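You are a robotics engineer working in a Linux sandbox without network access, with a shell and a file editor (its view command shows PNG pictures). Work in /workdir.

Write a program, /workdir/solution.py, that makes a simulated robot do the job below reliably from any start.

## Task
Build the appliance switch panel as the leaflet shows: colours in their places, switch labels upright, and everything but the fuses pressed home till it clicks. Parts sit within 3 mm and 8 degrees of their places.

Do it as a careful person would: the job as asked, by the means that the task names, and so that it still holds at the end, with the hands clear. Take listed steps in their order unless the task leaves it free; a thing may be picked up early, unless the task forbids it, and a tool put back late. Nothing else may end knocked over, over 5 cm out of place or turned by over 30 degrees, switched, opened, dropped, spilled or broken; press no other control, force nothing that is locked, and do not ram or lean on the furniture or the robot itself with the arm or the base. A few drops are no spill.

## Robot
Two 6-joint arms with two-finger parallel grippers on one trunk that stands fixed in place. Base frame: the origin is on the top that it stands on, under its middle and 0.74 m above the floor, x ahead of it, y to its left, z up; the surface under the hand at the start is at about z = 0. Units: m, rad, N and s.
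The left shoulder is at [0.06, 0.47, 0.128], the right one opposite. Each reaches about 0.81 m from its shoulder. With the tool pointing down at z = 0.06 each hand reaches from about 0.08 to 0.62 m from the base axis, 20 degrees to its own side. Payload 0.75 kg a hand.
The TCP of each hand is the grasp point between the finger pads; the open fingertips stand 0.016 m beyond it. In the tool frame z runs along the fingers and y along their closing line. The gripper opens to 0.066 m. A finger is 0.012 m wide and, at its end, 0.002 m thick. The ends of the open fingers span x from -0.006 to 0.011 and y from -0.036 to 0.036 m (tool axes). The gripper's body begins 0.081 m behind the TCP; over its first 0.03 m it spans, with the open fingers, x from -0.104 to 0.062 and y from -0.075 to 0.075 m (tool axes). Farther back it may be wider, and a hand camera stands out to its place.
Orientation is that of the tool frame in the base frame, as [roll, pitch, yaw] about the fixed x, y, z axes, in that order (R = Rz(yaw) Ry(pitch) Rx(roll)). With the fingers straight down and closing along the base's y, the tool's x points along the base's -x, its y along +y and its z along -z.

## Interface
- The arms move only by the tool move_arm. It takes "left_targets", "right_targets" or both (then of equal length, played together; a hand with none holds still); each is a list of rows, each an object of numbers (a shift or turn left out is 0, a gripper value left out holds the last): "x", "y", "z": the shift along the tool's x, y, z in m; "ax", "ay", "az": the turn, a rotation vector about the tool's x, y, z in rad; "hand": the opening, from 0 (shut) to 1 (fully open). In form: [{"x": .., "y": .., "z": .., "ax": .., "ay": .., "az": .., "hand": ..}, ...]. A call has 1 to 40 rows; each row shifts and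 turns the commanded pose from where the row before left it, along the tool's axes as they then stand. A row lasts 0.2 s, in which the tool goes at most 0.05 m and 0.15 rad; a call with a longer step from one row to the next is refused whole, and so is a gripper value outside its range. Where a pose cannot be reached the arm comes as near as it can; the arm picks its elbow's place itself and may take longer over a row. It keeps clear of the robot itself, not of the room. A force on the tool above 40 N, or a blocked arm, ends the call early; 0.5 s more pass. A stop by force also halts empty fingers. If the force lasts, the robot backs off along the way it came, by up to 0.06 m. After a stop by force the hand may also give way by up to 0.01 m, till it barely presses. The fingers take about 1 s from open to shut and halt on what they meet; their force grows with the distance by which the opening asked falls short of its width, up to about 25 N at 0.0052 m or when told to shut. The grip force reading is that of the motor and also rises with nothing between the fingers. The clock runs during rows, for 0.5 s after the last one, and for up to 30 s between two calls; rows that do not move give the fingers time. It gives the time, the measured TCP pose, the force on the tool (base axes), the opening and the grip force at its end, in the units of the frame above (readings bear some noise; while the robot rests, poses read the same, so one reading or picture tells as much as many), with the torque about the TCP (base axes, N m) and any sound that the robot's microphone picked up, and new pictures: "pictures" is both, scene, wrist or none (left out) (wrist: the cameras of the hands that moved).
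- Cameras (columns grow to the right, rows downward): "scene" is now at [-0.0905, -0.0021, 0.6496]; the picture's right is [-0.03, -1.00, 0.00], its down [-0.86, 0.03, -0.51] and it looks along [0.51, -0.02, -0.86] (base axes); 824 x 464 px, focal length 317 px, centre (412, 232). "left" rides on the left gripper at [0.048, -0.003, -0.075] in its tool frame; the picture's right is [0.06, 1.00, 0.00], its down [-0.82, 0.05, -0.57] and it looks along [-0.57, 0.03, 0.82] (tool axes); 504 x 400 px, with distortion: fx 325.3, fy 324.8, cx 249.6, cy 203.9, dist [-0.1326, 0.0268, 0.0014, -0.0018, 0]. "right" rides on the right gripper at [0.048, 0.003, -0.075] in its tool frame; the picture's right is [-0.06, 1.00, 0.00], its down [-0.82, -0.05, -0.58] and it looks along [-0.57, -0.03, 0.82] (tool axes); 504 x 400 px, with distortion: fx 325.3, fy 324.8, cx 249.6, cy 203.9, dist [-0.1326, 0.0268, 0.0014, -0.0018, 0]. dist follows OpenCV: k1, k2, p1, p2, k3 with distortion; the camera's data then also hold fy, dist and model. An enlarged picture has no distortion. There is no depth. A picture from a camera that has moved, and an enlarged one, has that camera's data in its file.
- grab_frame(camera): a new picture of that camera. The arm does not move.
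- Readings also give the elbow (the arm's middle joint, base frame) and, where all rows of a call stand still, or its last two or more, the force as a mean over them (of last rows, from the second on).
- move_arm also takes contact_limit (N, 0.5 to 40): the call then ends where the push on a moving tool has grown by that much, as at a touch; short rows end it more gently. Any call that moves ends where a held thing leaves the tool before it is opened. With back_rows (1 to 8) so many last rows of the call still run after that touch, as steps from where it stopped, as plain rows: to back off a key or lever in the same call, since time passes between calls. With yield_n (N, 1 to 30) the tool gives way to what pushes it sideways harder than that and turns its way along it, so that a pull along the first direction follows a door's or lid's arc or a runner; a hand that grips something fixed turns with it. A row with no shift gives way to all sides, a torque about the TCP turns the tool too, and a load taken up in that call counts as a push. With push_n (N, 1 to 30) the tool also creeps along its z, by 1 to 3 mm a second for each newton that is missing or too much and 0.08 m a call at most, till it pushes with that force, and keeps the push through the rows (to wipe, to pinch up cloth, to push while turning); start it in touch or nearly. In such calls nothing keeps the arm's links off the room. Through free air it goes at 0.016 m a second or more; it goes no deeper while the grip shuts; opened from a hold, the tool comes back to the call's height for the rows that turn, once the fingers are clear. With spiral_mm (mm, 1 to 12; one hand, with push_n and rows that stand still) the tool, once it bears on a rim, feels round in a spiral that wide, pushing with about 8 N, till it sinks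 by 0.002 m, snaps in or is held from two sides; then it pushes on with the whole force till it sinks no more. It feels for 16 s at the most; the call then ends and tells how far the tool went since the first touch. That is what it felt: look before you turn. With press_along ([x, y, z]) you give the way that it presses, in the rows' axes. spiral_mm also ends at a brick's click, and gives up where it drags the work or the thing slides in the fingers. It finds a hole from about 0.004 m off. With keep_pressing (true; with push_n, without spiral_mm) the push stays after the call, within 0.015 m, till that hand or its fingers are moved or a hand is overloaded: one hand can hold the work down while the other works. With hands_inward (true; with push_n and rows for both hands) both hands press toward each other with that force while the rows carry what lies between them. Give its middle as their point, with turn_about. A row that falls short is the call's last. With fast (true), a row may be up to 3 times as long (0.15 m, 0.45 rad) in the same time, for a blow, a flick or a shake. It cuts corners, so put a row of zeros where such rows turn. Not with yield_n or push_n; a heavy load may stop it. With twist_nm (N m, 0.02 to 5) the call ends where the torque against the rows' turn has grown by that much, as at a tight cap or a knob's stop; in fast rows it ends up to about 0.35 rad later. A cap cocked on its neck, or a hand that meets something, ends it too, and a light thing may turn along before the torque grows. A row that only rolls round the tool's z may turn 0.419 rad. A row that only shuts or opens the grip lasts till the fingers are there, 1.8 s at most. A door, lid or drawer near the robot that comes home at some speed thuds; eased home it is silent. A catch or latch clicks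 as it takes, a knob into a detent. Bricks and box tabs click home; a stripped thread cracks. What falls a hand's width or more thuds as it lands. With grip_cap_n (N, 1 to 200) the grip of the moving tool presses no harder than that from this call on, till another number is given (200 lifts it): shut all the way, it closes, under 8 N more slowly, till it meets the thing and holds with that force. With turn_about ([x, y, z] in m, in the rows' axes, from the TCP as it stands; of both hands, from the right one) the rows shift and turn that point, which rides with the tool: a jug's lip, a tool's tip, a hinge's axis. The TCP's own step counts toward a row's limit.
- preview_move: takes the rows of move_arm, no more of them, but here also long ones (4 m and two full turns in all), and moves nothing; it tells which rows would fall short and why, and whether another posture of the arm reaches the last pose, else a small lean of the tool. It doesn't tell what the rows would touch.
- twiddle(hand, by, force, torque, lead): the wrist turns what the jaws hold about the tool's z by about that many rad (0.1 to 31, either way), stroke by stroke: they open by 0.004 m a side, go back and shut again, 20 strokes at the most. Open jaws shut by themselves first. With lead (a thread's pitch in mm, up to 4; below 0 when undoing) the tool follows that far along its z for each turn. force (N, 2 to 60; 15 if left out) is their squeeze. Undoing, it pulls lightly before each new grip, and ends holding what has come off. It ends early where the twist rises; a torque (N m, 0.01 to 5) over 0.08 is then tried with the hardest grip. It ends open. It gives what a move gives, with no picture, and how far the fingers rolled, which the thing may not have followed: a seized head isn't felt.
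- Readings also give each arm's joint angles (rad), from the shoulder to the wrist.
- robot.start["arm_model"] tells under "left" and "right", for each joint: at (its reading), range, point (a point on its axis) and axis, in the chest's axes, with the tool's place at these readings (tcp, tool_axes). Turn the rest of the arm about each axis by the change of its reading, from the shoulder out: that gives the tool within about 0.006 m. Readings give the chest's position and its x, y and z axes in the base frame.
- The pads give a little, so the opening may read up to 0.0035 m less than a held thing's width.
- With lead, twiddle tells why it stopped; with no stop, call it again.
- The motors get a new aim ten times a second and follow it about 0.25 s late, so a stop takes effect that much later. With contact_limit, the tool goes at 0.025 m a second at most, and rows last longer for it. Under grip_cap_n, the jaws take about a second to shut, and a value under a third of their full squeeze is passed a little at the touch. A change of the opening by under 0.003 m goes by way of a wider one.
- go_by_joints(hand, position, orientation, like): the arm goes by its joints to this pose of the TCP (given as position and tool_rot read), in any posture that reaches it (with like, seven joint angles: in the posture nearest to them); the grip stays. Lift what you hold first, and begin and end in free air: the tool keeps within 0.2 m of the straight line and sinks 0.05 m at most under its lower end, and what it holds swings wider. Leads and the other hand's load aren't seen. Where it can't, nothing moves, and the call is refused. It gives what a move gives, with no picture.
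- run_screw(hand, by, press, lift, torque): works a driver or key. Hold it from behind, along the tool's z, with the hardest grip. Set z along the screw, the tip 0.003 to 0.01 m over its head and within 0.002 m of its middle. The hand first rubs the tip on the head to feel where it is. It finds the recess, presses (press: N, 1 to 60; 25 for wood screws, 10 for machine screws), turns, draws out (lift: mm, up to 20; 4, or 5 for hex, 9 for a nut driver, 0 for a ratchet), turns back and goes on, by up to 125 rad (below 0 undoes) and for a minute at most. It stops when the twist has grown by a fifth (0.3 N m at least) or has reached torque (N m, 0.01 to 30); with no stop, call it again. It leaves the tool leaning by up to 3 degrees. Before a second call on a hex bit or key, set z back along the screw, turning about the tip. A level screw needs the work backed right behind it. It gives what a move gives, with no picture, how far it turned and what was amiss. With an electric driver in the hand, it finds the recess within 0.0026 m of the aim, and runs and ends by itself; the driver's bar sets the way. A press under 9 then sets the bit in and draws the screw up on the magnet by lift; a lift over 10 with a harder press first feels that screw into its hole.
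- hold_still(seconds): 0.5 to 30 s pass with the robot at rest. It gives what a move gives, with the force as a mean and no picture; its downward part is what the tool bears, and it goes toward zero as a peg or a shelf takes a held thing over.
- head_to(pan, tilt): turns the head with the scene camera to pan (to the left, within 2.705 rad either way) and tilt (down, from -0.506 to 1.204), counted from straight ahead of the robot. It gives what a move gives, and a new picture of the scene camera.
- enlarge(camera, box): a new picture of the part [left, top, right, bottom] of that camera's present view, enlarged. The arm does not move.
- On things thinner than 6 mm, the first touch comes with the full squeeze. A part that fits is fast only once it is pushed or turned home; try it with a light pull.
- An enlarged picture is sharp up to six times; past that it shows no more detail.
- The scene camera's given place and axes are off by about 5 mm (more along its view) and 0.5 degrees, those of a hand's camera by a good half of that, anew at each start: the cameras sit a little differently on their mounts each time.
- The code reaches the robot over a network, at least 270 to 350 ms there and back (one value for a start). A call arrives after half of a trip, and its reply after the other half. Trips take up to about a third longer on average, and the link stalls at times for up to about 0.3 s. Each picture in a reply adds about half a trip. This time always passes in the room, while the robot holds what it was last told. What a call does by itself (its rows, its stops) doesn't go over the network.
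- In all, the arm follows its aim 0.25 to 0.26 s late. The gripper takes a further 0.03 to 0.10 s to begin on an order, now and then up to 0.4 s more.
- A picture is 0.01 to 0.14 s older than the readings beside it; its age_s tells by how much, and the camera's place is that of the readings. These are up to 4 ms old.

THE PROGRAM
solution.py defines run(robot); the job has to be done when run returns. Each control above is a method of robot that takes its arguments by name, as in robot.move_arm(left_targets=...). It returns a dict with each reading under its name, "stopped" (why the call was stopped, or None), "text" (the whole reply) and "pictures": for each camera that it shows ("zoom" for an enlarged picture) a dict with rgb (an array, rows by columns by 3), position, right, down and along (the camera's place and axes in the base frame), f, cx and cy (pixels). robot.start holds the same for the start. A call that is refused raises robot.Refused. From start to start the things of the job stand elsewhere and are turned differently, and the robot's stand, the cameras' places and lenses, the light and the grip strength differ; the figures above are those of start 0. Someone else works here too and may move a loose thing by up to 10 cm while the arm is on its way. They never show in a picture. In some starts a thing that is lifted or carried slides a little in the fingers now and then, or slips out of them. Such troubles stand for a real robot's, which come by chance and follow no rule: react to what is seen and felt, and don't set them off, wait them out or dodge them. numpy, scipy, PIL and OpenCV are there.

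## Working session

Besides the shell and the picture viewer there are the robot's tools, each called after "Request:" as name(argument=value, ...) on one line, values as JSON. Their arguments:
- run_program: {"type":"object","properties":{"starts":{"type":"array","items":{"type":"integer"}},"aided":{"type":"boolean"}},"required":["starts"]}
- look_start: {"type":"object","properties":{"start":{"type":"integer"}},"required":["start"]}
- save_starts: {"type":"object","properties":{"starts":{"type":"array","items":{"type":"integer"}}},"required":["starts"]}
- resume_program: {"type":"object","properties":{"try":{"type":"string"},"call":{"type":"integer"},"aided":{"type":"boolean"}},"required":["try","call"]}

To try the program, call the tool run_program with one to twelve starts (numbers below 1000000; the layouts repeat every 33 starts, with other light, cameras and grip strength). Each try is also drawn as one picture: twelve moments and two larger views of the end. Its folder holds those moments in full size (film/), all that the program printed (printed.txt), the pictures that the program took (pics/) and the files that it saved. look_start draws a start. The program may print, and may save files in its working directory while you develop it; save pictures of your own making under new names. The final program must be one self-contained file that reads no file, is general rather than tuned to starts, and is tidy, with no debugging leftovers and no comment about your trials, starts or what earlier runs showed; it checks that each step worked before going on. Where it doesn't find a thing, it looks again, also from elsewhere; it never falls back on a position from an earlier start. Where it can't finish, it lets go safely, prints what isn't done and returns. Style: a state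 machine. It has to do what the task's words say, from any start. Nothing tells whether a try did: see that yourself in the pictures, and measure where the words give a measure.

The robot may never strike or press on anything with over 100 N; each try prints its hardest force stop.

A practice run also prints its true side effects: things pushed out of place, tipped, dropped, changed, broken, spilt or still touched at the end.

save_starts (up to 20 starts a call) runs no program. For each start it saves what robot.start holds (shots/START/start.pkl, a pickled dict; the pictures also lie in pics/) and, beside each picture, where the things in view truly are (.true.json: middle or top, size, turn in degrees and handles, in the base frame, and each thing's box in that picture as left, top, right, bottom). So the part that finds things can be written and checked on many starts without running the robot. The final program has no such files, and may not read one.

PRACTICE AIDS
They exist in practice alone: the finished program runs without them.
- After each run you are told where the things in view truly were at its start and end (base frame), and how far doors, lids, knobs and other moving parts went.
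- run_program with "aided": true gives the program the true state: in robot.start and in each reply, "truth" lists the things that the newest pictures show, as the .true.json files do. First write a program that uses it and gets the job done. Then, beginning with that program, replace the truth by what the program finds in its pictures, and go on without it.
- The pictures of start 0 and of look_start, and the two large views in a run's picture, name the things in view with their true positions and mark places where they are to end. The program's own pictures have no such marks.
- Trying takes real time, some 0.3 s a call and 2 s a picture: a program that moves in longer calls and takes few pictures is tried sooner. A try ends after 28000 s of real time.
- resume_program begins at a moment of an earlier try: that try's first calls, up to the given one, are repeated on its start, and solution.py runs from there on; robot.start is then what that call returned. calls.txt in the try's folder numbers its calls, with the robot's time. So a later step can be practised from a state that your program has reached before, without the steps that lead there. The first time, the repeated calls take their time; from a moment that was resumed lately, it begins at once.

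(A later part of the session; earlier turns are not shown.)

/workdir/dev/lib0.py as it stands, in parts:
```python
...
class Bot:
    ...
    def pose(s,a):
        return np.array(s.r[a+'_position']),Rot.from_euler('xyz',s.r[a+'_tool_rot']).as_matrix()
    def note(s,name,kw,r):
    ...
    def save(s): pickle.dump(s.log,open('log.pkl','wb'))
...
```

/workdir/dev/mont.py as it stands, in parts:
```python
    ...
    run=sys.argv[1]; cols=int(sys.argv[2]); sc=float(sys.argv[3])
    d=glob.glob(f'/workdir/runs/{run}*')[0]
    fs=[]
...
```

View /workdir/dev/m.png

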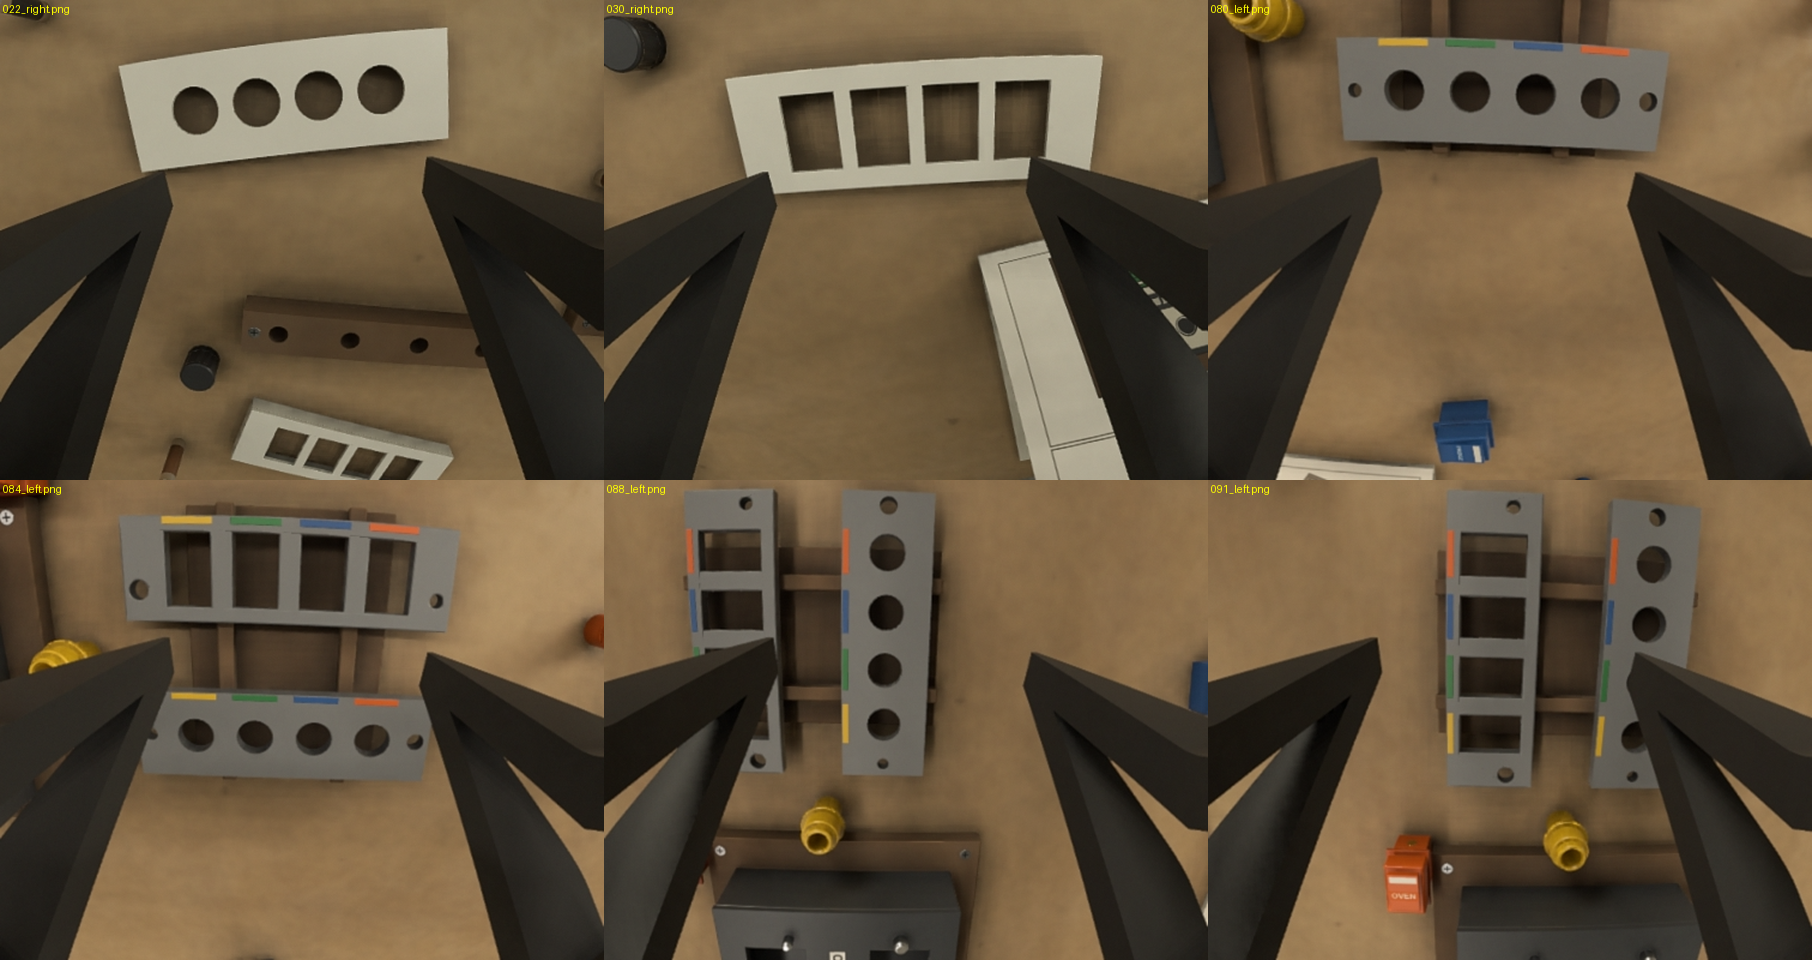

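```bash
mkdir -p /workdir/src; cd /workdir; cat > src/a_geom.py <<'E'
import math
from itertools import product

import cv2
import numpy as np
from scipy.spatial import ConvexHull
from scipy.spatial.transform import Rotation

MM = 0.001
DEG = math.pi / 180
EX, EY, EZ = np.eye(3)


# ---------------------------------------------------------------- poses

def turn(vector):
    return cv2.Rodrigues(np.asarray(vector, float))[0]


def turn_vector(rot):
    return Rotation.from_matrix(rot).as_rotvec()


def pose(at=(0, 0, 0), rot=None):
    out = np.eye(4)
    out[:3, 3] = at
    if rot is not None:
        out[:3, :3] = rot
    return out


def flat_pose(x, y, z=0.0, yaw=0.0):
    return pose((x, y, z), turn(EZ * yaw))


def inverse(frame):
    return pose(-frame[:3, :3].T @ frame[:3, 3], frame[:3, :3].T)


def carry(frame, points):
    return np.asarray(points) @ frame[:3, :3].T + frame[:3, 3]


def shifted(frame, by):
    return pose(frame[:3, 3] + by, frame[:3, :3])


def nudged(frame, step):
    """The frame shifted by step[:3] and turned about its origin by step[3:], in the outer axes."""
    return pose(frame[:3, 3] + step[:3], turn(step[3:]) @ frame[:3, :3])


def gap(start, end):
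    """The step that nudges start onto end."""
    return np.r_[end[:3, 3] - start[:3, 3], turn_vector(end[:3, :3] @ start[:3, :3].T)]


def heading(frame):
    return math.atan2(frame[1, 0], frame[0, 0])


def lean(frame):
    return math.acos(np.clip(frame[2, 2], -1, 1))


def wrap(angle):
    return (angle + math.pi) % (2 * math.pi) - math.pi


def norm(vector):
    return float(np.linalg.norm(vector))


def unit(vectors):
    return vectors / (np.linalg.norm(vectors, axis=-1, keepdims=True) + 1e-12)


E
cat > src/c_vision.py <<'E'
# ---------------------------------------------------------------- edge models

class Shape:
    """A rigid thing as edges that a camera can see and convex solids that hide edges. Built in mm."""

    def __init__(self, spacing):
        self.spacing = spacing
        self.rows = np.zeros((0, 17))
        self.walls = []
        self.solids = []
        self.corners = []
        self.count = 0

    def _add(self, points, along, face_a, face_b, bright, weight):
        n = len(points)
        parts = [np.broadcast_to(p, (n, 3)) for p in (np.asarray(points) * MM, along, face_a, face_b, bright)]
        self.rows = np.vstack([self.rows, np.column_stack(parts + [np.full(n, weight), np.full(n, self.count)])])
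        self.count += 1

    def line(self, a, b, face_a, face_b, bright=(0, 0, 0), weight=1.0, count=None):
        """A straight edge between two faces; bright points to its brighter side where that is known."""
        a, b = np.array(a, float), np.array(b, float)
        n = count or max(2, round(norm(b - a) / self.spacing))
        share = (np.arange(n) + 1.0) / (n + 1)
        self._add(a + share[:, None] * (b - a), unit(b - a), face_a, face_b, bright, weight)

    def rect(self, centre, size, face=1, wall=0, bright=0, weight=1.0, rot=None):
        """A level rectangle on a face that looks up or down, with a wall that looks out, in or is absent."""
        rot = np.eye(3) if rot is None else rot
        half = np.array([size[0], size[1], 0.0]) / 2
        for out, side in ((EX, EY), (-EX, EY), (EY, EX), (-EY, EX)):
            up, away = rot @ EZ * face, rot @ out
            self.line(centre + rot @ ((out - side) * half), centre + rot @ ((out + side) * half),
                      up, away * wall if wall else up, away * bright, weight)

    def ring(self, centre, diameter, face=1, wall=0, bright=0, weight=1.0):
        n = max(12, round(math.pi * diameter / self.spacing))
        angle = (np.arange(n) + 0.5) * 2 * math.pi / n
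        out = np.column_stack([np.cos(angle), np.sin(angle), np.zeros(n)])
        self._add(centre + out * diameter / 2, np.cross(EZ, out), EZ * face,
                  out * wall if wall else EZ * face, out * bright, weight)

    def posts(self, size, low, high, weight=1.0):
        """The four upright edges of a box."""
        for sx, sy in product((-1, 1), repeat=2):
            x, y = sx * size[0] / 2, sy * size[1] / 2
            self.line((x, y, low), (x, y, high), EX * sx, EY * sy, weight=weight)

    def wall(self, diameter, low, high, weight=1.0, at=(0, 0)):
        """The wall of an upright cylinder, whose outline depends on the viewpoint."""
        n = max(2, round((high - low) / self.spacing))
        heights = low + (np.arange(n) + 1.0) / (n + 1) * (high - low)
        self.walls.append((np.array([at[0], at[1], 0.0]) * MM, diameter / 2 * MM, heights * MM, weight, self.count))
        self.count += 2

    def solid(self, points):
        points = np.asarray(points, float) * MM
        self.solids.append(np.unique(ConvexHull(points).equations.round(7), axis=0))
        self.corners.append(points)

    def box(self, size, low, high, at=(0, 0)):
        self.solid([(at[0] + sx * size[0] / 2, at[1] + sy * size[1] / 2, z)
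                    for sx, sy, z in product((-1, 1), (-1, 1), (low, high))])

    def drum(self, diameter, low, high, at=(0, 0)):
        self.solid([(at[0] + diameter / 2 * math.cos(a), at[1] + diameter / 2 * math.sin(a), z)
                    for a in np.arange(16) * math.pi / 8 for z in (low, high)])

    def edges(self, eye):
        """Rows of point, direction, two faces, bright side, weight and edge number that face the eye."""
        sight = unit(eye - self.rows[:, :3])
        facing = np.maximum((sight * self.rows[:, 6:9]).sum(1), (sight * self.rows[:, 9:12]).sum(1))
        found = [self.rows[facing > 0.06]]
        for at, radius, heights, weight, number in self.walls:
            away = norm((eye - at)[:2])
            if away < 1.2 * radius:
                continue
            for k, sign in enumerate((-1, 1)):
                angle = math.atan2(*(eye - at)[1::-1]) + sign * math.acos(radius / away)
                rows = np.zeros((len(heights), 17))
                rows[:, :3] = at + radius * np.array([math.cos(angle), math.sin(angle), 0]) + heights[:, None] * EZ
                rows[:, 3:6], rows[:, 15], rows[:, 16] = EZ, weight, number + k
                found.append(rows)
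        return np.vstack(found)

    def hides(self, eye, points, margin):
        """Which of the points lie behind the solids, grown by margin, as seen from the eye."""
        hidden = np.zeros(len(points), bool)
        rays = points - eye
        for planes in self.solids:
            rate = rays @ planes[:, :3].T
            rate[np.abs(rate) < 1e-12] = 1e-12
            reach = -(planes[:, :3] @ eye + planes[:, 3] - margin) / rate
            enter = np.where(rate < 0, reach, 0).max(1)
            hidden |= enter < np.minimum(np.where(rate > 0, reach, 9).min(1), 1)
        return hidden


class View:
    """A picture with its lens and the frame of its camera (x right, y down, z ahead)."""

    def __init__(self, picture, frame):
        self.rgb = np.ascontiguousarray(picture["rgb"])
        self.soft = cv2.GaussianBlur(self.rgb.astype(np.float32), (0, 0), 0.7)
        self.focal = np.array([picture["f"], picture.get("fy", picture["f"])], float)
        self.centre = np.array([picture["cx"], picture["cy"]], float) - 0.5
        self.dist = np.array(picture["dist"], float) if picture.get("dist") is not None else np.zeros(5)
        self.size = np.array(self.rgb.shape[1::-1])
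        self.frame = frame
        self._maps = None

    @property
    def eye(self):
        return self.frame[:3, 3]

    def project(self, points):
        local = (np.atleast_2d(points) - self.eye) @ self.frame[:3, :3]
        x, y = np.clip(local[:, :2] / np.maximum(local[:, 2:], 1e-4), -4, 4).T
        k1, k2, p1, p2, _ = self.dist
        r2 = x * x + y * y
        radial = 1 + k1 * r2 + k2 * r2 * r2
        bent = np.column_stack([x * radial + 2 * p1 * x * y + p2 * (r2 + 2 * x * x),
                                y * radial + p1 * (r2 + 2 * y * y) + 2 * p2 * x * y])
        return bent * self.focal + self.centre

    def rays(self, pixels):
        plain = (np.atleast_2d(pixels) - self.centre) / self.focal
        plain = cv2.undistortPoints(plain[:, None, :].astype(np.float64), np.eye(3), self.dist)[:, 0]
        return unit(np.column_stack([plain, np.ones(len(plain))])) @ self.frame[:3, :3].T

    def on_level(self, pixels, height):
        rays = self.rays(pixels)
        return self.eye + rays * (height - self.eye[2]) / np.minimum(rays[:, 2:], -1e-3)

    def inside(self, pixels, border=3):
        return ((pixels > border) & (pixels < self.size - 1 - border)).all(-1)

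    def colours(self, pixels):
        pixels = np.asarray(pixels, np.float32)
        grid = pixels.reshape(len(pixels), -1, 2)
        out = cv2.remap(self.soft, grid[..., 0], grid[..., 1], cv2.INTER_LINEAR, borderMode=cv2.BORDER_REPLICATE)
        return out.reshape(pixels.shape[:-1] + (3,))

    def edge_maps(self):
        """How edge-like each pixel is across twelve directions: brightening, then either way."""
        if self._maps is None:
            gx, gy = (cv2.Sobel(self.soft, -1, *d, ksize=3, scale=1 / 8) for d in ((1, 0), (0, 1)))
            floor = edge_floor(self.soft.mean(2))
            total = np.sqrt((gx * gx + gy * gy).mean(2)) + 1e-3
            rising, falling, either = [], [], []
            for angle in np.arange(12) * math.pi / 12:
                slope = gx * math.cos(angle) + gy * math.sin(angle)
                size = np.sqrt((slope * slope).mean(2))
                like = (size / total) ** 8 * size ** 2 / (size ** 2 + 2 * floor ** 2)
                up = slope.sum(2) > 0
                for maps, layer in ((rising, like * up), (falling, like * ~up), (either, like)):
                    maps.append(cv2.GaussianBlur(layer.astype(np.float32), (0, 0), 1.6))
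            self._maps = np.array(rising + falling + either)
        return self._maps


def edge_floor(brightness):
    return 1.0 + 0.016 * brightness


class Trace:
    """The edge points of a shape that one view should show, and where the picture has edges near them."""

    def __init__(self, view, shape, frame, blockers=()):
        eye = carry(inverse(frame), view.eye)
        rows = shape.edges(eye)
        rows = rows[~shape.hides(eye, rows[:, :3], -0.25 * MM)]
        points = carry(frame, rows[:, :3])
        keep = view.inside(view.project(points)) & ((points - view.eye) @ view.frame[:3, 2] > 0.02)
        for other, place, margin in blockers:
            back = inverse(place)
            keep[keep] = ~other.hides(carry(back, view.eye), carry(back, points[keep]), margin)
        self.view, self.rows = view, rows[keep]
        self.place(frame)

    def place(self, frame):
        view, rot = self.view, frame[:3, :3]
        self.points = carry(frame, self.rows[:, :3])
        self.pixels = view.project(self.points)
        run = view.project(self.points + self.rows[:, 3:6] @ rot.T * 1e-4) - self.pixels
        self.along = unit(run)
        self.across = self.along[:, ::-1] * (1, -1)
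        side = view.project(self.points + self.rows[:, 12:15] @ rot.T * 1e-4) - self.pixels
        self.sign = np.sign((side * self.across).sum(1).round(9))
        self.weight = self.rows[:, 15]

    def measure(self, reach):
        """Offset to the likeliest edge within reach pixels of each point, and how clear that edge is."""
        steps = np.arange(-math.ceil(reach) - 2, math.ceil(reach) + 2.1, 0.5)
        line = self.pixels[:, None] + steps[None, :, None] * self.across[:, None]
        profile = sum(self.view.colours(line + k * self.along[:, None]) for k in (-1.5, 0, 1.5)) / 3
        slope = profile[:, 2:] - profile[:, :-2]
        size = np.sqrt((slope * slope).mean(2))
        floor = edge_floor(profile[:, 1:-1].mean(2))
        left, mid, right = size[:, :-2], size[:, 1:-1], size[:, 2:]
        offset = steps[2:-2] + 0.25 * (left - right) / np.minimum(left - 2 * mid + right, -1e-6)
        clear = mid ** 2 / (mid ** 2 + 2 * floor[:, 1:-1] ** 2) * (mid >= left) * (mid > right)
        clear *= self.sign[:, None] * slope[:, 1:-1].sum(2) >= 0
        merit = clear * (mid + 1e-6) ** 0.3 * np.exp(-(steps[2:-2] / reach) ** 2) * (np.abs(offset) < reach + 0.5)
        best = (np.arange(len(merit)), merit.argmax(1))
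        found = merit[best] > 0
        return offset[best] * found, clear[best] * found

    def slopes(self, pivot):
        """Pixels across each edge for a shift of the shape and a turn about the pivot."""
        view = self.view
        local = (self.points - view.eye) @ view.frame[:3, :3]
        side = self.across * view.focal / local[:, 2:]
        shift = np.column_stack([side, -(side * local[:, :2]).sum(1) / local[:, 2]]) @ view.frame[:3, :3].T
        return np.hstack([shift, np.cross(self.points - pivot, shift)])


class Fit:
    """A fitted frame, the share of its expected edges that were found and what they tell about it."""

    def __init__(self, frame, share=0.0, count=0, told=None):
        self.frame, self.share, self.count = frame, share, count
        self.told = np.zeros((6, 6)) if told is None else told


def belief(shift, angle, axes=None):
    """The information matrix of a guess that is good to these spreads along and about the axes."""
    axes = np.kron(np.eye(2), np.eye(3) if axes is None else axes)
    spread = np.r_[np.broadcast_to(shift, 3), np.broadcast_to(angle, 3)]
    return axes @ np.diag(spread ** -2.0) @ axes.T


def refine(views, shape, frame, trust, guess=None, blockers=(), reaches=(5, 3, 2, 1.5)):
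    """Moves the frame till the shape's edges lie on those of the views; trust ties it to the guess."""
    guess = frame if guess is None else guess
    fit = Fit(frame)
    for reach in reaches:
        traces = [t for t in (Trace(v, shape, frame, blockers) for v in views) if len(t.rows)]
        if not traces:
            return Fit(frame)
        for _ in range(3):
            slopes = np.vstack([t.slopes(frame[:3, 3]) for t in traces])
            offset, clear = np.hstack([t.measure(reach) for t in traces])
            weight = np.hstack([t.weight for t in traces])
            step, pull = np.zeros(6), trust @ gap(frame, guess)
            for _ in range(4):
                miss = offset - slopes @ step
                scale = 0.3 * reach
                vote = weight * clear / (1 + (miss / scale) ** 2) ** 1.5 / (3 * scale) ** 2
                told = (slopes.T * vote) @ slopes
                step = np.linalg.solve(told + trust, (slopes.T * vote) @ offset + pull)
            frame = nudged(frame, step)
            for trace in traces:
                trace.place(frame)
        hit = np.minimum(1.5 * clear, 1) * np.exp(-(miss / 1.2) ** 2)
        fit = Fit(frame, float(hit @ weight / weight.sum()), len(weight), told)
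    return fit


def slide(view, shape, frame, blockers, reach):
    """The best score of the shape's edges when slid up to reach pixels, and the frame swung there."""
    trace = Trace(view, shape, frame, blockers)
    if len(trace.rows) < 12:
        return 0.0, frame
    pick = np.linspace(0, len(trace.rows) - 1, min(len(trace.rows), 260)).astype(int)
    sign = trace.sign[pick]
    across = trace.across[pick] * np.where(sign < 0, -1, 1)[:, None]
    layer = np.round(np.arctan2(across[:, 1], across[:, 0]) * 12 / math.pi).astype(int) % 24
    layer = np.where(sign == 0, 24 + layer % 12, layer)
    maps, reach = view.edge_maps(), int(reach)
    score = np.zeros((2 * reach + 1, 2 * reach + 1), np.float32)
    width, height = view.size
    for (u, v), k, weight in zip(np.round(trace.pixels[pick]).astype(int), layer, trace.weight[pick]):
        u0, v0 = max(u - reach, 0), max(v - reach, 0)
        u1, v1 = min(u + reach + 1, width), min(v + reach + 1, height)
        score[v0 - v + reach:v1 - v + reach, u0 - u + reach:u1 - u + reach] += weight * maps[k, v0:v1, u0:u1]
    dv, du = np.unravel_index(score.argmax(), score.shape)
    middle = trace.pixels.mean(0)
    before, after = view.rays([middle, middle + (du - reach, dv - reach)])
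    swing = pose(view.eye) @ pose(rot=turn(np.cross(before, after))) @ pose(-view.eye)
    return float(score.max() / trace.weight[pick].sum()), swing @ frame


def search(views, shape, guess, trust, reach, blockers=(), rolls=(0,), depths=(0,), starts=None, keep=3):
    """Finds the shape near the guess: slides it over the first view, then refines the best places."""
    view, tried = views[0], []
    for start, roll, depth in product(starts or [guess], rolls, depths):
        sight = unit(start[:3, 3] - view.eye)
        tried.append(slide(view, shape, nudged(start, np.r_[sight * depth, sight * roll]), blockers, reach))
    tried.sort(key=lambda t: -t[0])
    fits = [refine(views, shape, frame, trust, guess, blockers) for _, frame in tried[:keep]]
    return max(fits, key=lambda f: f.share)


E
cat > dev/dims0.py <<'E'
D=dict(hx=144,hy=176,hz=50,bx=184,by=220,bz=8,cutx=35,cuty=120,row=37.5,labx=9.4,laby=27,
 yx=46,yy=150,yz=8,yhole=18.6,yrx=32.6,yry=20.6,piny=68,pinx=10,big=8.6,small=6.6,strx=3.4,stry=23,stro=20.9,
 cx=52,cy=156,cz=13,chole=22,crx=34,cry=22,
 bstem=18,bz1=20,bfl=26,bz2=22.5,bcol=21,bz3=35.5,bneck=15.5,bz4=41,bbore=11,
 sx=32,sy=20,sz1=20,sfx=38,sfy=25,sz2=22.5,sbx=33,sby=21,sz3=35.5,rx=26,ry=17,rz=38.3,rt=7,barx=4,bary=15,baro=9.5,
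 fd=10,fl=38,fcap=8,fbody=9.8,ftop=8.4,cd=22,cl=20,ctop=20)
SLOTS=(45,15,-15,-45)
def housing(D):
    s=Shape(3.0)
    s.rect((0,0,0),(D['hx'],D['hy']),wall=1); s.box((D['hx'],D['hy']),D['bz']-D['hz'],0)
    for x in(-D['row'],D['row']): s.rect((x,0,0),(D['cutx'],D['cuty']),bright=1)
    for y in SLOTS: s.rect((0,y,0),(D['labx'],D['laby']),bright=-1,weight=2)
    s.rect((0,0,D['bz']-D['hz']),(D['bx'],D['by']),wall=1,weight=.5)
    s.posts((D['hx'],D['hy']),D['bz']-D['hz'],-3,weight=.5)
    return s
def yoke(D,fuse):
    s=Shape(2.0); z=D['yz']; sz=(D['yx'],D['yy'])
    s.rect((0,0,z),sz,wall=1); s.rect((0,0,0),sz,face=-1,wall=1,weight=.5); s.box(sz,0,z)
    for y in SLOTS:
        if fuse: s.ring((0,y,z),D['yhole'])
        else: s.rect((0,y,z),(D['yrx'],D['yry']))
        s.rect((-D['stro'],y,z),(D['strx'],D['stry']))
    for sg in(1,-1):
        s.ring((0 if fuse else D['pinx'],sg*D['piny'],z),D['big'] if (sg>0)==fuse else D['small'])
    return s
def cover(D,fuse):
    s=Shape(2.0); z=D['cz']; sz=(D['cx'],D['cy'])
    s.rect((0,0,z),sz,wall=1,bright=-1); s.rect((0,0,0),sz,face=-1,wall=1,weight=.5); s.box(sz,0,z); s.posts(sz,0,z)
    for y in SLOTS:
        if fuse: s.ring((0,y,z),D['chole'],bright=1)
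        else: s.rect((0,y,z),(D['crx'],D['cry']),bright=1)
    return s
def barrel(D):
    s=Shape(1.0)
    for d,a,b in((D['bstem'],0,D['bz1']),(D['bfl'],D['bz1'],D['bz2']),(D['bcol'],D['bz2'],D['bz3']),(D['bneck'],D['bz3'],D['bz4'])):
        s.wall(d,a,b); s.drum(d,a,b)
        if b!=D['bz1']: s.ring((0,0,b),d,wall=1)
        if a in(0,D['bz1']): s.ring((0,0,a),d,face=-1,wall=1)
    s.ring((0,0,D['bz4']),D['bbore'])
    return s
def switch(D):
    s=Shape(1.0)
    for sz,a,b in(((D['sx'],D['sy']),0,D['sz1']),((D['sfx'],D['sfy']),D['sz1'],D['sz2']),((D['sbx'],D['sby']),D['sz2'],D['sz3'])):
        s.posts(sz,a,b); s.box(sz,a,b)
        if b!=D['sz1']: s.rect((0,0,b),sz,wall=1)
        if a in(0,D['sz1']): s.rect((0,0,a),sz,face=-1,wall=1)
    R=turn(-EY*D['rt']*DEG); c=np.array([0,0,D['rz']])
    s.rect(c,(D['rx'],D['ry']),rot=R,wall=1); s.rect(c+R@EX*D['baro'],(D['barx'],D['bary']),rot=R,bright=-1,weight=2)
    s.solid([c+R@np.array([a*D['rx']/2,b*D['ry']/2,z]) for a,b,z in product((-1,1),(-1,1),(0,-6))])
    return s
def fuse(D):
    s=Shape(0.8)
    s.wall(D['fd'],0,D['fcap']); s.wall(D['fbody'],D['fcap'],D['fl']-D['fcap']); s.wall(D['fd'],D['fl']-D['fcap'],D['fl']-1); s.drum(D['fd'],0,D['fl']-.5)
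    for z in(0.5,D['fcap'],D['fl']-D['fcap']): s.ring((0,0,z),D['fd'],face=-1,wall=1)
    s.ring((0,0,D['fl']),D['ftop']); s.ring((0,0,D['fl']-.8),D['fd'],wall=1)
    return s
def cap(D):
    s=Shape(1.0)
    s.wall(D['cd'],0,D['cl']-1); s.drum(D['cd'],0,D['cl']-.6); s.ring((0,0,0),D['cd'],face=-1,wall=1); s.ring((0,0,D['cl']),D['ctop']); s.ring((0,0,D['cl']-1),D['cd'],wall=1)
    return s
E
cat > dev/vt.py <<'E'
import json,glob,pickle,sys
from PIL import Image
for f in ('a_geom','c_vision'): exec(open(f'/workdir/src/{f}.py').read())
def loadpic(run,n):
    d=glob.glob(f'/workdir/runs/{run}*')[0]
    f=glob.glob(f'{d}/pics/{n:03d}_*.png')[0]
    p=json.load(open(f[:-4]+'.json')); p['rgb']=np.array(Image.open(f).convert('RGB')); return p
def camframe(p):
    R=np.column_stack([p['right'],p['down'],p['along']]); u,_,vt=np.linalg.svd(R); return pose(p['position'],u@vt)
def loadview(run,n):
    p=loadpic(run,n); return View(p,camframe(p))
def overlay(view,items,k=2,crop=False,text=''):
    im=cv2.resize(view.rgb,None,fx=k,fy=k,interpolation=cv2.INTER_CUBIC)
    im=(255*(im/255.)**0.75).astype(np.uint8); allp=[]
    for it in items:
        shape,frame=it[:2]; bl=it[2] if len(it)>2 else ()
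        t=Trace(view,shape,frame,bl)
        if not len(t.rows): continue
        off,cl=t.measure(1.5); allp.append(t.pixels)
        for p,o,c in zip(t.pixels,off,cl):
            q=(p+.5)*k-.5
            cv2.circle(im,tuple(np.round(q*16).astype(int)),12,(0,255,255) if c>.4 and abs(o)<1 else (255,0,255),-1,cv2.LINE_AA,4)
    if crop and allp:
        P=np.vstack(allp)*k; a=np.maximum(P.min(0)-25,0).astype(int); b=(P.max(0)+25).astype(int); im=im[a[1]:b[1],a[0]:b[0]].copy()
    cv2.putText(im,text,(3,14),0,.45,(255,255,0),1,cv2.LINE_AA)
    return im
def sheet(ims,out='/workdir/dev/m.png',W=1800):
    x=y=h=0; pos=[]
    for im in ims:
        if x+im.shape[1]>W: x=0;y+=h;h=0
        pos.append((x,y)); x+=im.shape[1]; h=max(h,im.shape[0])
    S=np.zeros((y+h,max(p[0]+i.shape[1] for p,i in zip(pos,ims)),3),np.uint8)
    for (x,y),im in zip(pos,ims): S[y:y+im.shape[0],x:x+im.shape[1]]=im
    Image.fromarray(S).save(out)
E
cat > dev/f1.py <<'E'
exec(open('/workdir/dev/vt.py').read()); exec(open('/workdir/dev/dims0.py').read())
import time
sets={
 'fy':(lambda D:yoke(D,True),flat_pose(.365,.235,.014),[('005',80),('005',88),('005',84),('004',46),('003',10)]),
 'sy':(lambda D:yoke(D,False),flat_pose(.285,.235,.014),[('005',84),('005',91),('005',88),('004',48),('003',10)]),
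 'h':(housing,flat_pose(.335,0,.05),[('004',7),('004',8),('004',9),('004',11),('004',14),('004',15),('004',16),('004',21),('004',24),('005',34),('005',38),('003',9)]),
 'fc':(lambda D:cover(D,True),flat_pose(.312,-.306,0,12*DEG),[('005',22),('005',26),('004',29),('003',11)]),
 'sc':(lambda D:cover(D,False),flat_pose(.549,-.241,0,-14*DEG),[('005',30),('004',42),('003',11)]),
}
res={};ims=[]
for k,(mk,g,vs) in sets.items():
    s=mk(D)
    for v in vs:
        V=loadview(*v); t=time.time()
        f=search([V],s,g,belief(.02,5*DEG),45,rolls=np.arange(-4,5,2)*DEG,depths=(-.012,-.006,0,.006,.012))
        res[k,v]=f.frame
        Tc=g@inverse(f.frame)@V.frame
        print(k,v,round(f.share,2),f.count,'cam err',(gap(V.frame,Tc)*[1e3,1e3,1e3,1/DEG,1/DEG,1/DEG]).round(1),round(time.time()-t,2))
        if v in vs[:2] or k=='h' and v in vs[3:5]: ims.append(overlay(V,[(s,f.frame)],1,text=f'{k}{v}'))
pickle.dump(res,open('/workdir/dev/f1.pkl','wb')); sheet(ims,W=2020)
E
python3 dev/f1.py
```

```text
fy ('005', 80) 0.87 450 cam err [-1.8  1.1 -1.8  0.2 -0.9 -1.3] 0.27
fy ('005', 88) 0.87 450 cam err [ 0.1  0.5 -0.4 -0.  -0.6 -1.6] 0.22
fy ('005', 84) 0.83 525 cam err [-0.3  1.2 -0.6  0.2 -0.5 -1.5] 0.23
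fy ('004', 46) 0.7 450 cam err [-0.1  0.2 -1.6  0.3 -0.2 -1.5] 0.24
fy ('003', 10) 0.91 548 cam err [ 8.9  3.6 -1.9 -0.2  0.2 -0.3] 0.38
sy ('005', 84) 0.89 542 cam err [-0.6  0.7 -1.4  0.2 -0.6 -1.5] 0.23
sy ('005', 91) 0.89 542 cam err [ 2.8 -0.3  0.1  0.1  0.  -1.6] 0.23
sy ('005', 88) 0.67 617 cam err [ 1.3 -0.8  0.2  0.2 -0.4 -1.5] 0.23
sy ('004', 48) 0.73 542 cam err [-3.   0.9 -1.6  0.2 -1.3 -1.5] 0.23
sy ('003', 10) 0.91 640 cam err [ 6.4  1.  -4.5 -0.1 -0.  -0.2] 0.37
h ('004', 7) 0.61 670 cam err [-5.2  4.3 -0.6  0.1  0.3 -2.1] 0.24
h ('004', 8) 0.63 714 cam err [-5.1  3.7 -0.9  0.5  0.4 -2.1] 0.24
h ('004', 9) 0.69 403 cam err [-8.4  3.2 -4.9  1.1 -0.8 -2.1] 0.22
h ('004', 11) 0.66 495 cam err [-11.1   3.2  -5.9   1.1  -1.1  -2.2] 0.23
h ('004', 14) 0.66 463 cam err [-10.2   1.8  -1.6   0.6  -0.1  -2.1] 0.23
h ('004', 15) 0.67 492 cam err [-10.    1.7  -1.6   0.5  -0.1  -2.1] 0.23
h ('004', 16) 0.66 394 cam err [-9.2  0.  -2.   1.2  0.6 -2.4] 0.23
h ('004', 21) 0.67 554 cam err [-11.2  -0.9  -4.    1.4  -0.6  -2.2] 0.25
h ('004', 24) 0.68 425 cam err [-3.9 -2.4 -5.   1.4  1.3 -2.1] 0.23
h ('005', 34) 0.8 526 cam err [-8.4 -0.9 -0.8  0.5  0.6 -3. ] 0.24
h ('005', 38) 0.79 562 cam err [-10.4  -0.1  -1.8   0.5   0.5  -3.3] 0.25
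h ('003', 9) 0.74 749 cam err [ -5.1  -4.3 -11.3   0.3  -0.6   0. ] 0.41
fc ('005', 22) 0.9 348 cam err [-1.7  0.2 -3.9  1.2 -0.6 -3. ] 0.22
fc ('005', 26) 0.93 315 cam err [-4.8 -1.3 -5.6  1.7 -0.5 -2.6] 0.23
fc ('004', 29) 0.79 348 cam err [-0.   0.8 -3.6  0.9 -0.1 -3.1] 0.22
fc ('003', 11) 0.91 470 cam err [22.1 -2.7 13.8  0.5  1.6 -0.2] 0.36
sc ('005', 30) 0.68 432 cam err [ 0.  -2.7 -2.9  1.8 -0.6 -2.4] 0.23
sc ('004', 42) 0.69 522 cam err [ 2.4  3.6 -1.6  0.6  0.4 -2.7] 0.23
sc ('003', 11) 0.84 522 cam err [11.8  1.6 -3.6  0.1  0.3 -0.4] 0.31
```

View /workdir/dev/m.png

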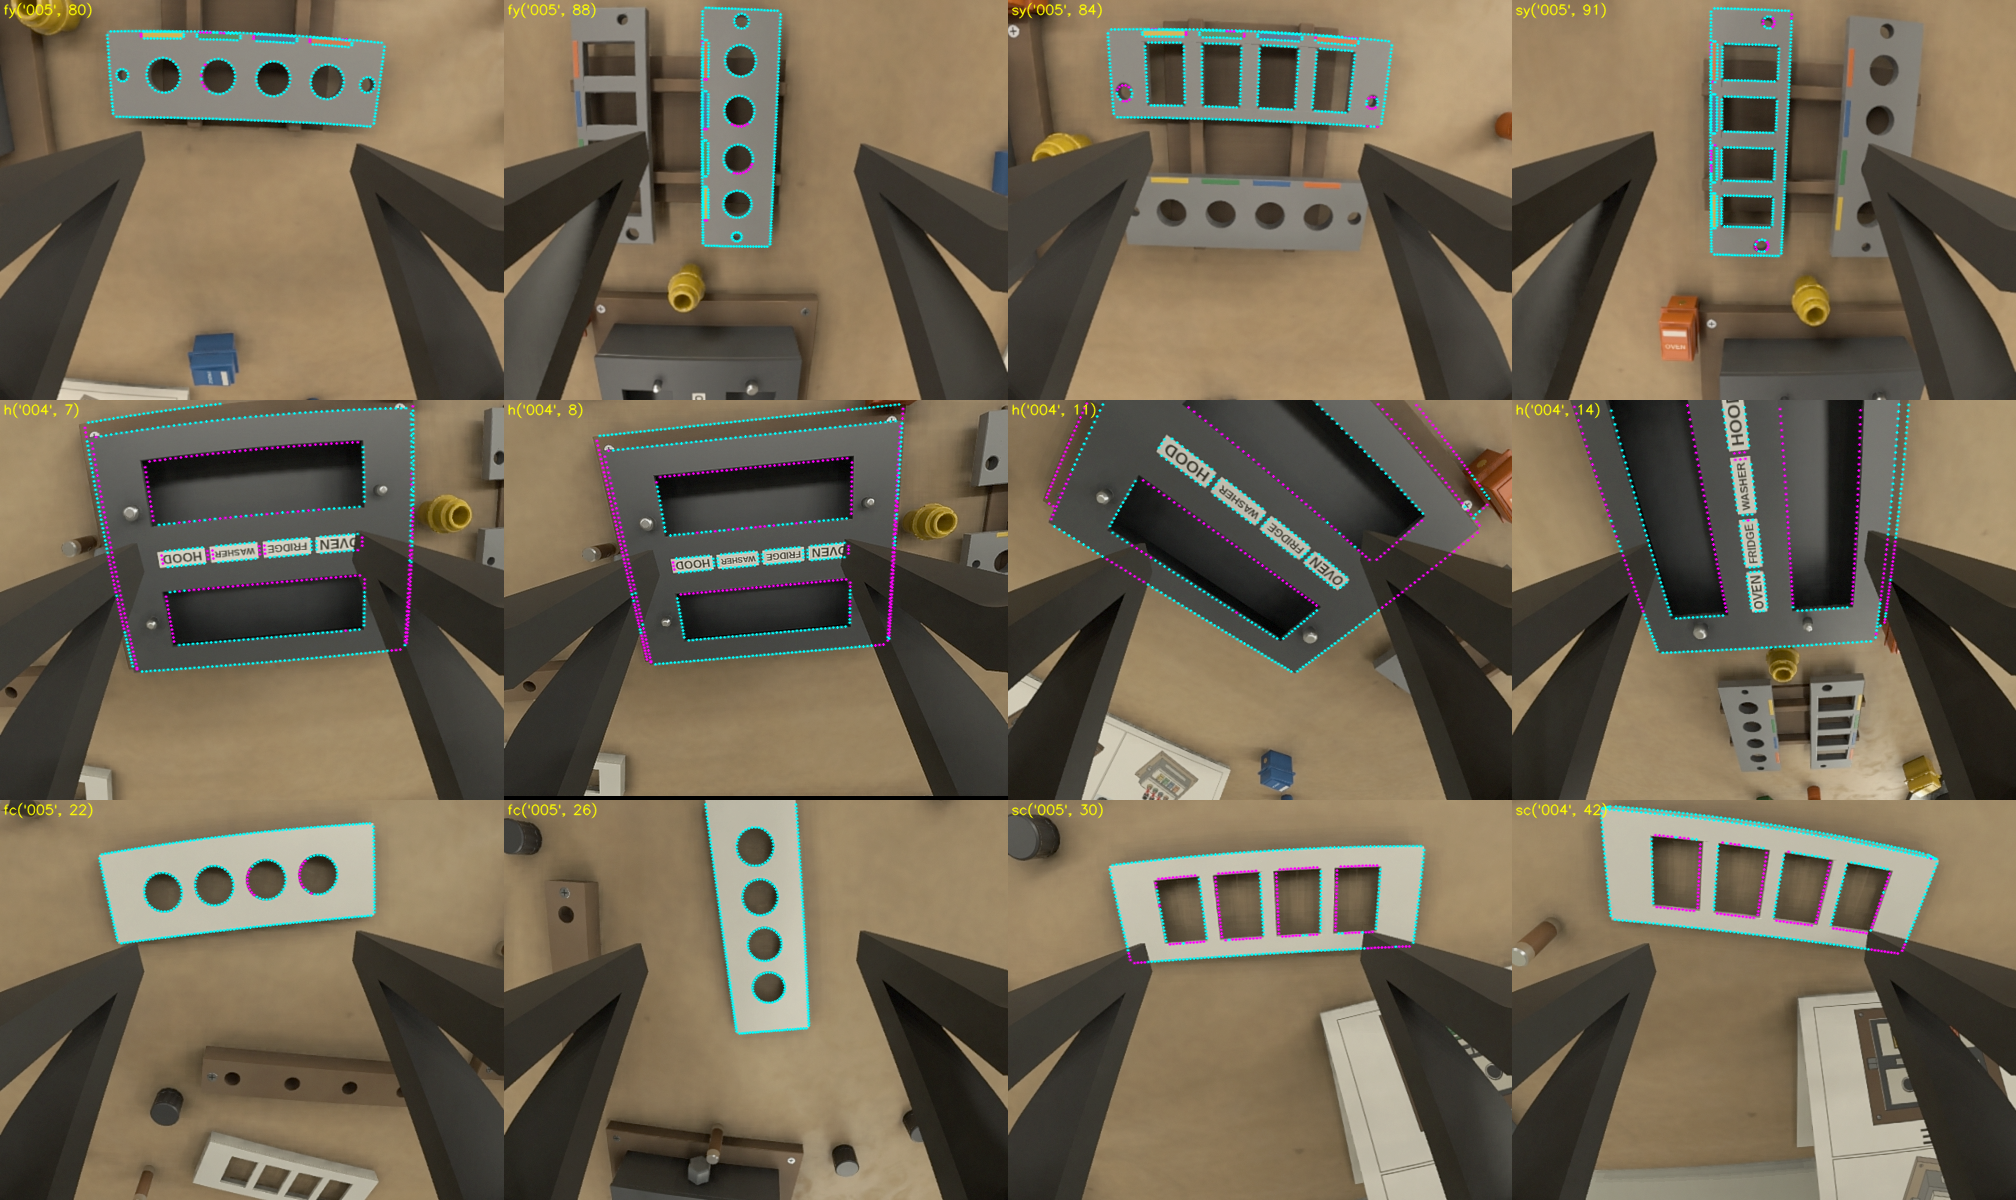

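```bash
cd /workdir; cat >> dev/vt.py <<'E'
def fitdims(mk,D,keys,views,frames,trust=None,reaches=(4,3,2,2,1.5,1.5,1.5),sig=2.0,blockers=None):
    D=dict(D); D0=dict(D); frames=list(frames); nk=len(keys)
    trust=belief(.02,10*DEG) if trust is None else trust
    for reach in reaches:
        s=mk(D); ss=[mk({**D,k:D[k]+1e-4}) for k in keys]
        n=nk+6*len(views); H=np.zeros((n,n)); g=np.zeros(n); rs=[]
        for i,(V,F) in enumerate(zip(views,frames)):
            bl=blockers[i] if blockers else ()
            t=Trace(V,s,F,bl); off,cl=t.measure(reach); J=np.zeros((len(off),n))
            J[:,nk+6*i:nk+6*i+6]=t.slopes(F[:3,3])
            for j,s2 in enumerate(ss):
                t2=Trace(V,s2,F,bl)
                if len(t2.rows)==len(t.rows): J[:,j]=((t2.pixels-t.pixels)*t.across).sum(1)/1e-4
            w=t.weight*cl/(1+(off/(.5*reach))**2)**1.5
            H+=(J.T*w)@J; g+=(J.T*w)@off; H[nk+6*i:nk+6*i+6,nk+6*i:nk+6*i+6]+=trust
            rs.append(np.sqrt((w*off**2).sum()/w.sum()))
        H[:nk,:nk]+=np.eye(nk)/sig**2; g[:nk]+=np.array([D0[k]-D[k] for k in keys])/sig**2
        x=np.linalg.solve(H,g)
        for j,k in enumerate(keys): D[k]+=x[j]
        frames=[nudged(F,x[nk+6*i:nk+6*i+6]) for i,F in enumerate(frames)]
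    sd=np.sqrt(np.diag(np.linalg.inv(H)))
    print('  '.join(f'{k}={D[k]:.2f}({sd[j]:.2f})' for j,k in enumerate(keys)),' rms',np.round(rs,2))
    return D,frames
E
cat > dev/f2.py <<'E'
exec(open('/workdir/dev/vt.py').read()); exec(open('/workdir/dev/dims0.py').read())
res=pickle.load(open('/workdir/dev/f1.pkl','rb'))
D.update(cutx=36,cuty=122,row=38,crx=35,cry=23)
for k,mk,keys in [('fy',lambda D:yoke(D,True),'yx yy yz yhole piny big small strx stry stro'),('sy',lambda D:yoke(D,False),'yx yy yz yrx yry piny pinx big small strx stry stro'),
  ('h',housing,'hx hy hz bx by cutx cuty row labx laby'),('fc',lambda D:cover(D,True),'cx cy cz chole'),('sc',lambda D:cover(D,False),'cx cy cz crx cry')]:
    vs=[v for kk,v in res if kk==k]; Vs=[loadview(*v) for v in vs]
    D2,fr=fitdims(mk,D,keys.split(),Vs,[res[k,v] for v in vs])
    if k=='h':
        print([ (f[:3,3]*1e3).round(1) for f in fr])
        ims=[overlay(V,[(mk(D2),f)],1) for V,f in zip(Vs,fr)]
ims=ims[:1]+ims[4:5]+ims[-3:-1]
for name,mk,keys,items in [
 ('barrel',barrel,'bstem bz1 bz2 bcol bz3 bneck bz4 bbore',[(flat_pose(.302,.408),'005',51),(flat_pose(.082,.123),'005',71),(flat_pose(.082,.123),'005',76),(flat_pose(.302,.408),'004',52),(flat_pose(.302,.408),'004',53)]),
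 ('switch',switch,'sx sy sz1 sfy sz2 sbx sby sz3 rx ry rz rt barx bary baro',[(flat_pose(.369,.443,0,-67*DEG),'005',56),(flat_pose(.369,.443,0,-67*DEG),'005',61),(flat_pose(.369,.443,0,-67*DEG),'005',51),(flat_pose(.239,.101,0,90*DEG),'005',66),(flat_pose(.239,.101,0,90*DEG),'005',44),(flat_pose(.369,.443,0,-67*DEG),'004',57)]),
 ('fuse',fuse,'fd fcap fbody ftop',[(flat_pose(.279,-.433),'005',13),(flat_pose(.279,-.433),'004',41),(flat_pose(.279,-.433),'004',38)]),
 ('cap',cap,'cl ctop',[(flat_pose(.21,-.103),'005',18),(flat_pose(.211,-.407),'004',39),(flat_pose(.211,-.407),'004',37)])]:
    Vs=[];fr=[]
    for g,r,n in items:
        V=loadview(r,n); f=search([V],mk(D),g,belief(.004,2*DEG),60,rolls=np.arange(-4,5,2)*DEG,depths=np.arange(-9,10,3)*MM); Vs.append(V); fr.append(f.frame)
    D2,fr=fitdims(mk,D,keys.split(),Vs,fr,trust=belief(.004,1*DEG),reaches=(6,5,4,3,3,2,2,2))
    ims+=[overlay(V,[(mk(D2),f)],2,True) for V,f in zip(Vs,fr)]
sheet(ims,W=2020)
E
python3 dev/f2.py
```

```text
yx=46.13(0.08)  yy=150.04(0.18)  yz=8.05(0.19)  yhole=18.14(0.05)  piny=67.97(0.11)  big=8.58(0.17)  small=6.04(0.20)  strx=3.63(0.06)  stry=22.03(0.13)  stro=21.22(0.05)  rms [0.2  0.2  0.21 0.24 0.2 ]
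yx=45.82(0.07)  yy=149.53(0.15)  yz=8.03(0.21)  yrx=32.60(0.07)  yry=20.58(0.05)  piny=67.94(0.10)  pinx=8.99(0.09)  big=8.86(0.17)  small=6.32(0.18)  strx=3.60(0.06)  stry=22.09(0.14)  stro=21.06(0.04)  rms [0.24 0.26 0.26 0.26 0.22]
hx=141.54(0.14)  hy=175.43(0.16)  hz=48.78(0.16)  bx=179.60(0.20)  by=219.78(0.26)  cutx=35.91(0.05)  cuty=119.40(0.12)  row=36.90(0.04)  labx=9.16(0.03)  laby=27.15(0.06)  rms [0.26 0.27 0.21 0.2  0.2  0.2  0.2  0.23 0.19 0.25 0.31 0.3 ]
[array([340.4,  -4.3,  54.1]), array([340.8,  -4.4,  54.2]), array([340.8,  -4.1,  54.9]), array([341.7,  -4.4,  54.5]), array([342.5,  -4.5,  54.5]), array([342.5,  -4.4,  54.6]), array([342.4,  -4.1,  53.3]), array([341.3,  -4.3,  53.6]), array([341.1,  -3.2,  53.5]), array([334.9,  -3.2,  50.2]), array([334.5,   1.1,  51.9]), array([332.2,   0.8,  58. ])]
cx=52.27(0.09)  cy=156.59(0.23)  cz=11.79(0.35)  chole=22.67(0.06)  rms [0.12 0.11 0.16 0.17]
cx=52.12(0.10)  cy=156.57(0.19)  cz=11.64(0.22)  crx=32.86(0.10)  cry=23.13(0.06)  rms [0.19 0.22 0.12]
bstem=17.79(0.07)  bz1=20.20(0.13)  bz2=22.30(0.10)  bcol=20.80(0.03)  bz3=35.15(0.12)  bneck=15.82(0.03)  bz4=40.27(0.12)  bbore=10.84(0.04)  rms [0.46 0.43 0.23 0.38 0.5 ]
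sx=31.73(0.07)  sy=19.68(0.07)  sz1=18.87(0.07)  sfy=25.02(0.05)  sz2=21.77(0.06)  sbx=31.73(0.07)  sby=21.41(0.05)  sz3=34.72(0.08)  rx=25.91(0.06)  ry=16.58(0.04)  rz=37.48(0.08)  rt=5.66(0.12)  barx=4.06(0.03)  bary=14.88(0.06)  baro=9.55(0.03)  rms [0.42 0.33 0.33 0.41 0.45 0.41]
fd=9.73(0.06)  fcap=8.00(2.00)  fbody=9.83(0.04)  ftop=7.96(0.08)  rms [0.33 0.38 0.35]
cl=20.26(0.29)  ctop=20.15(0.06)  rms [0.48 0.33 0.41]
```

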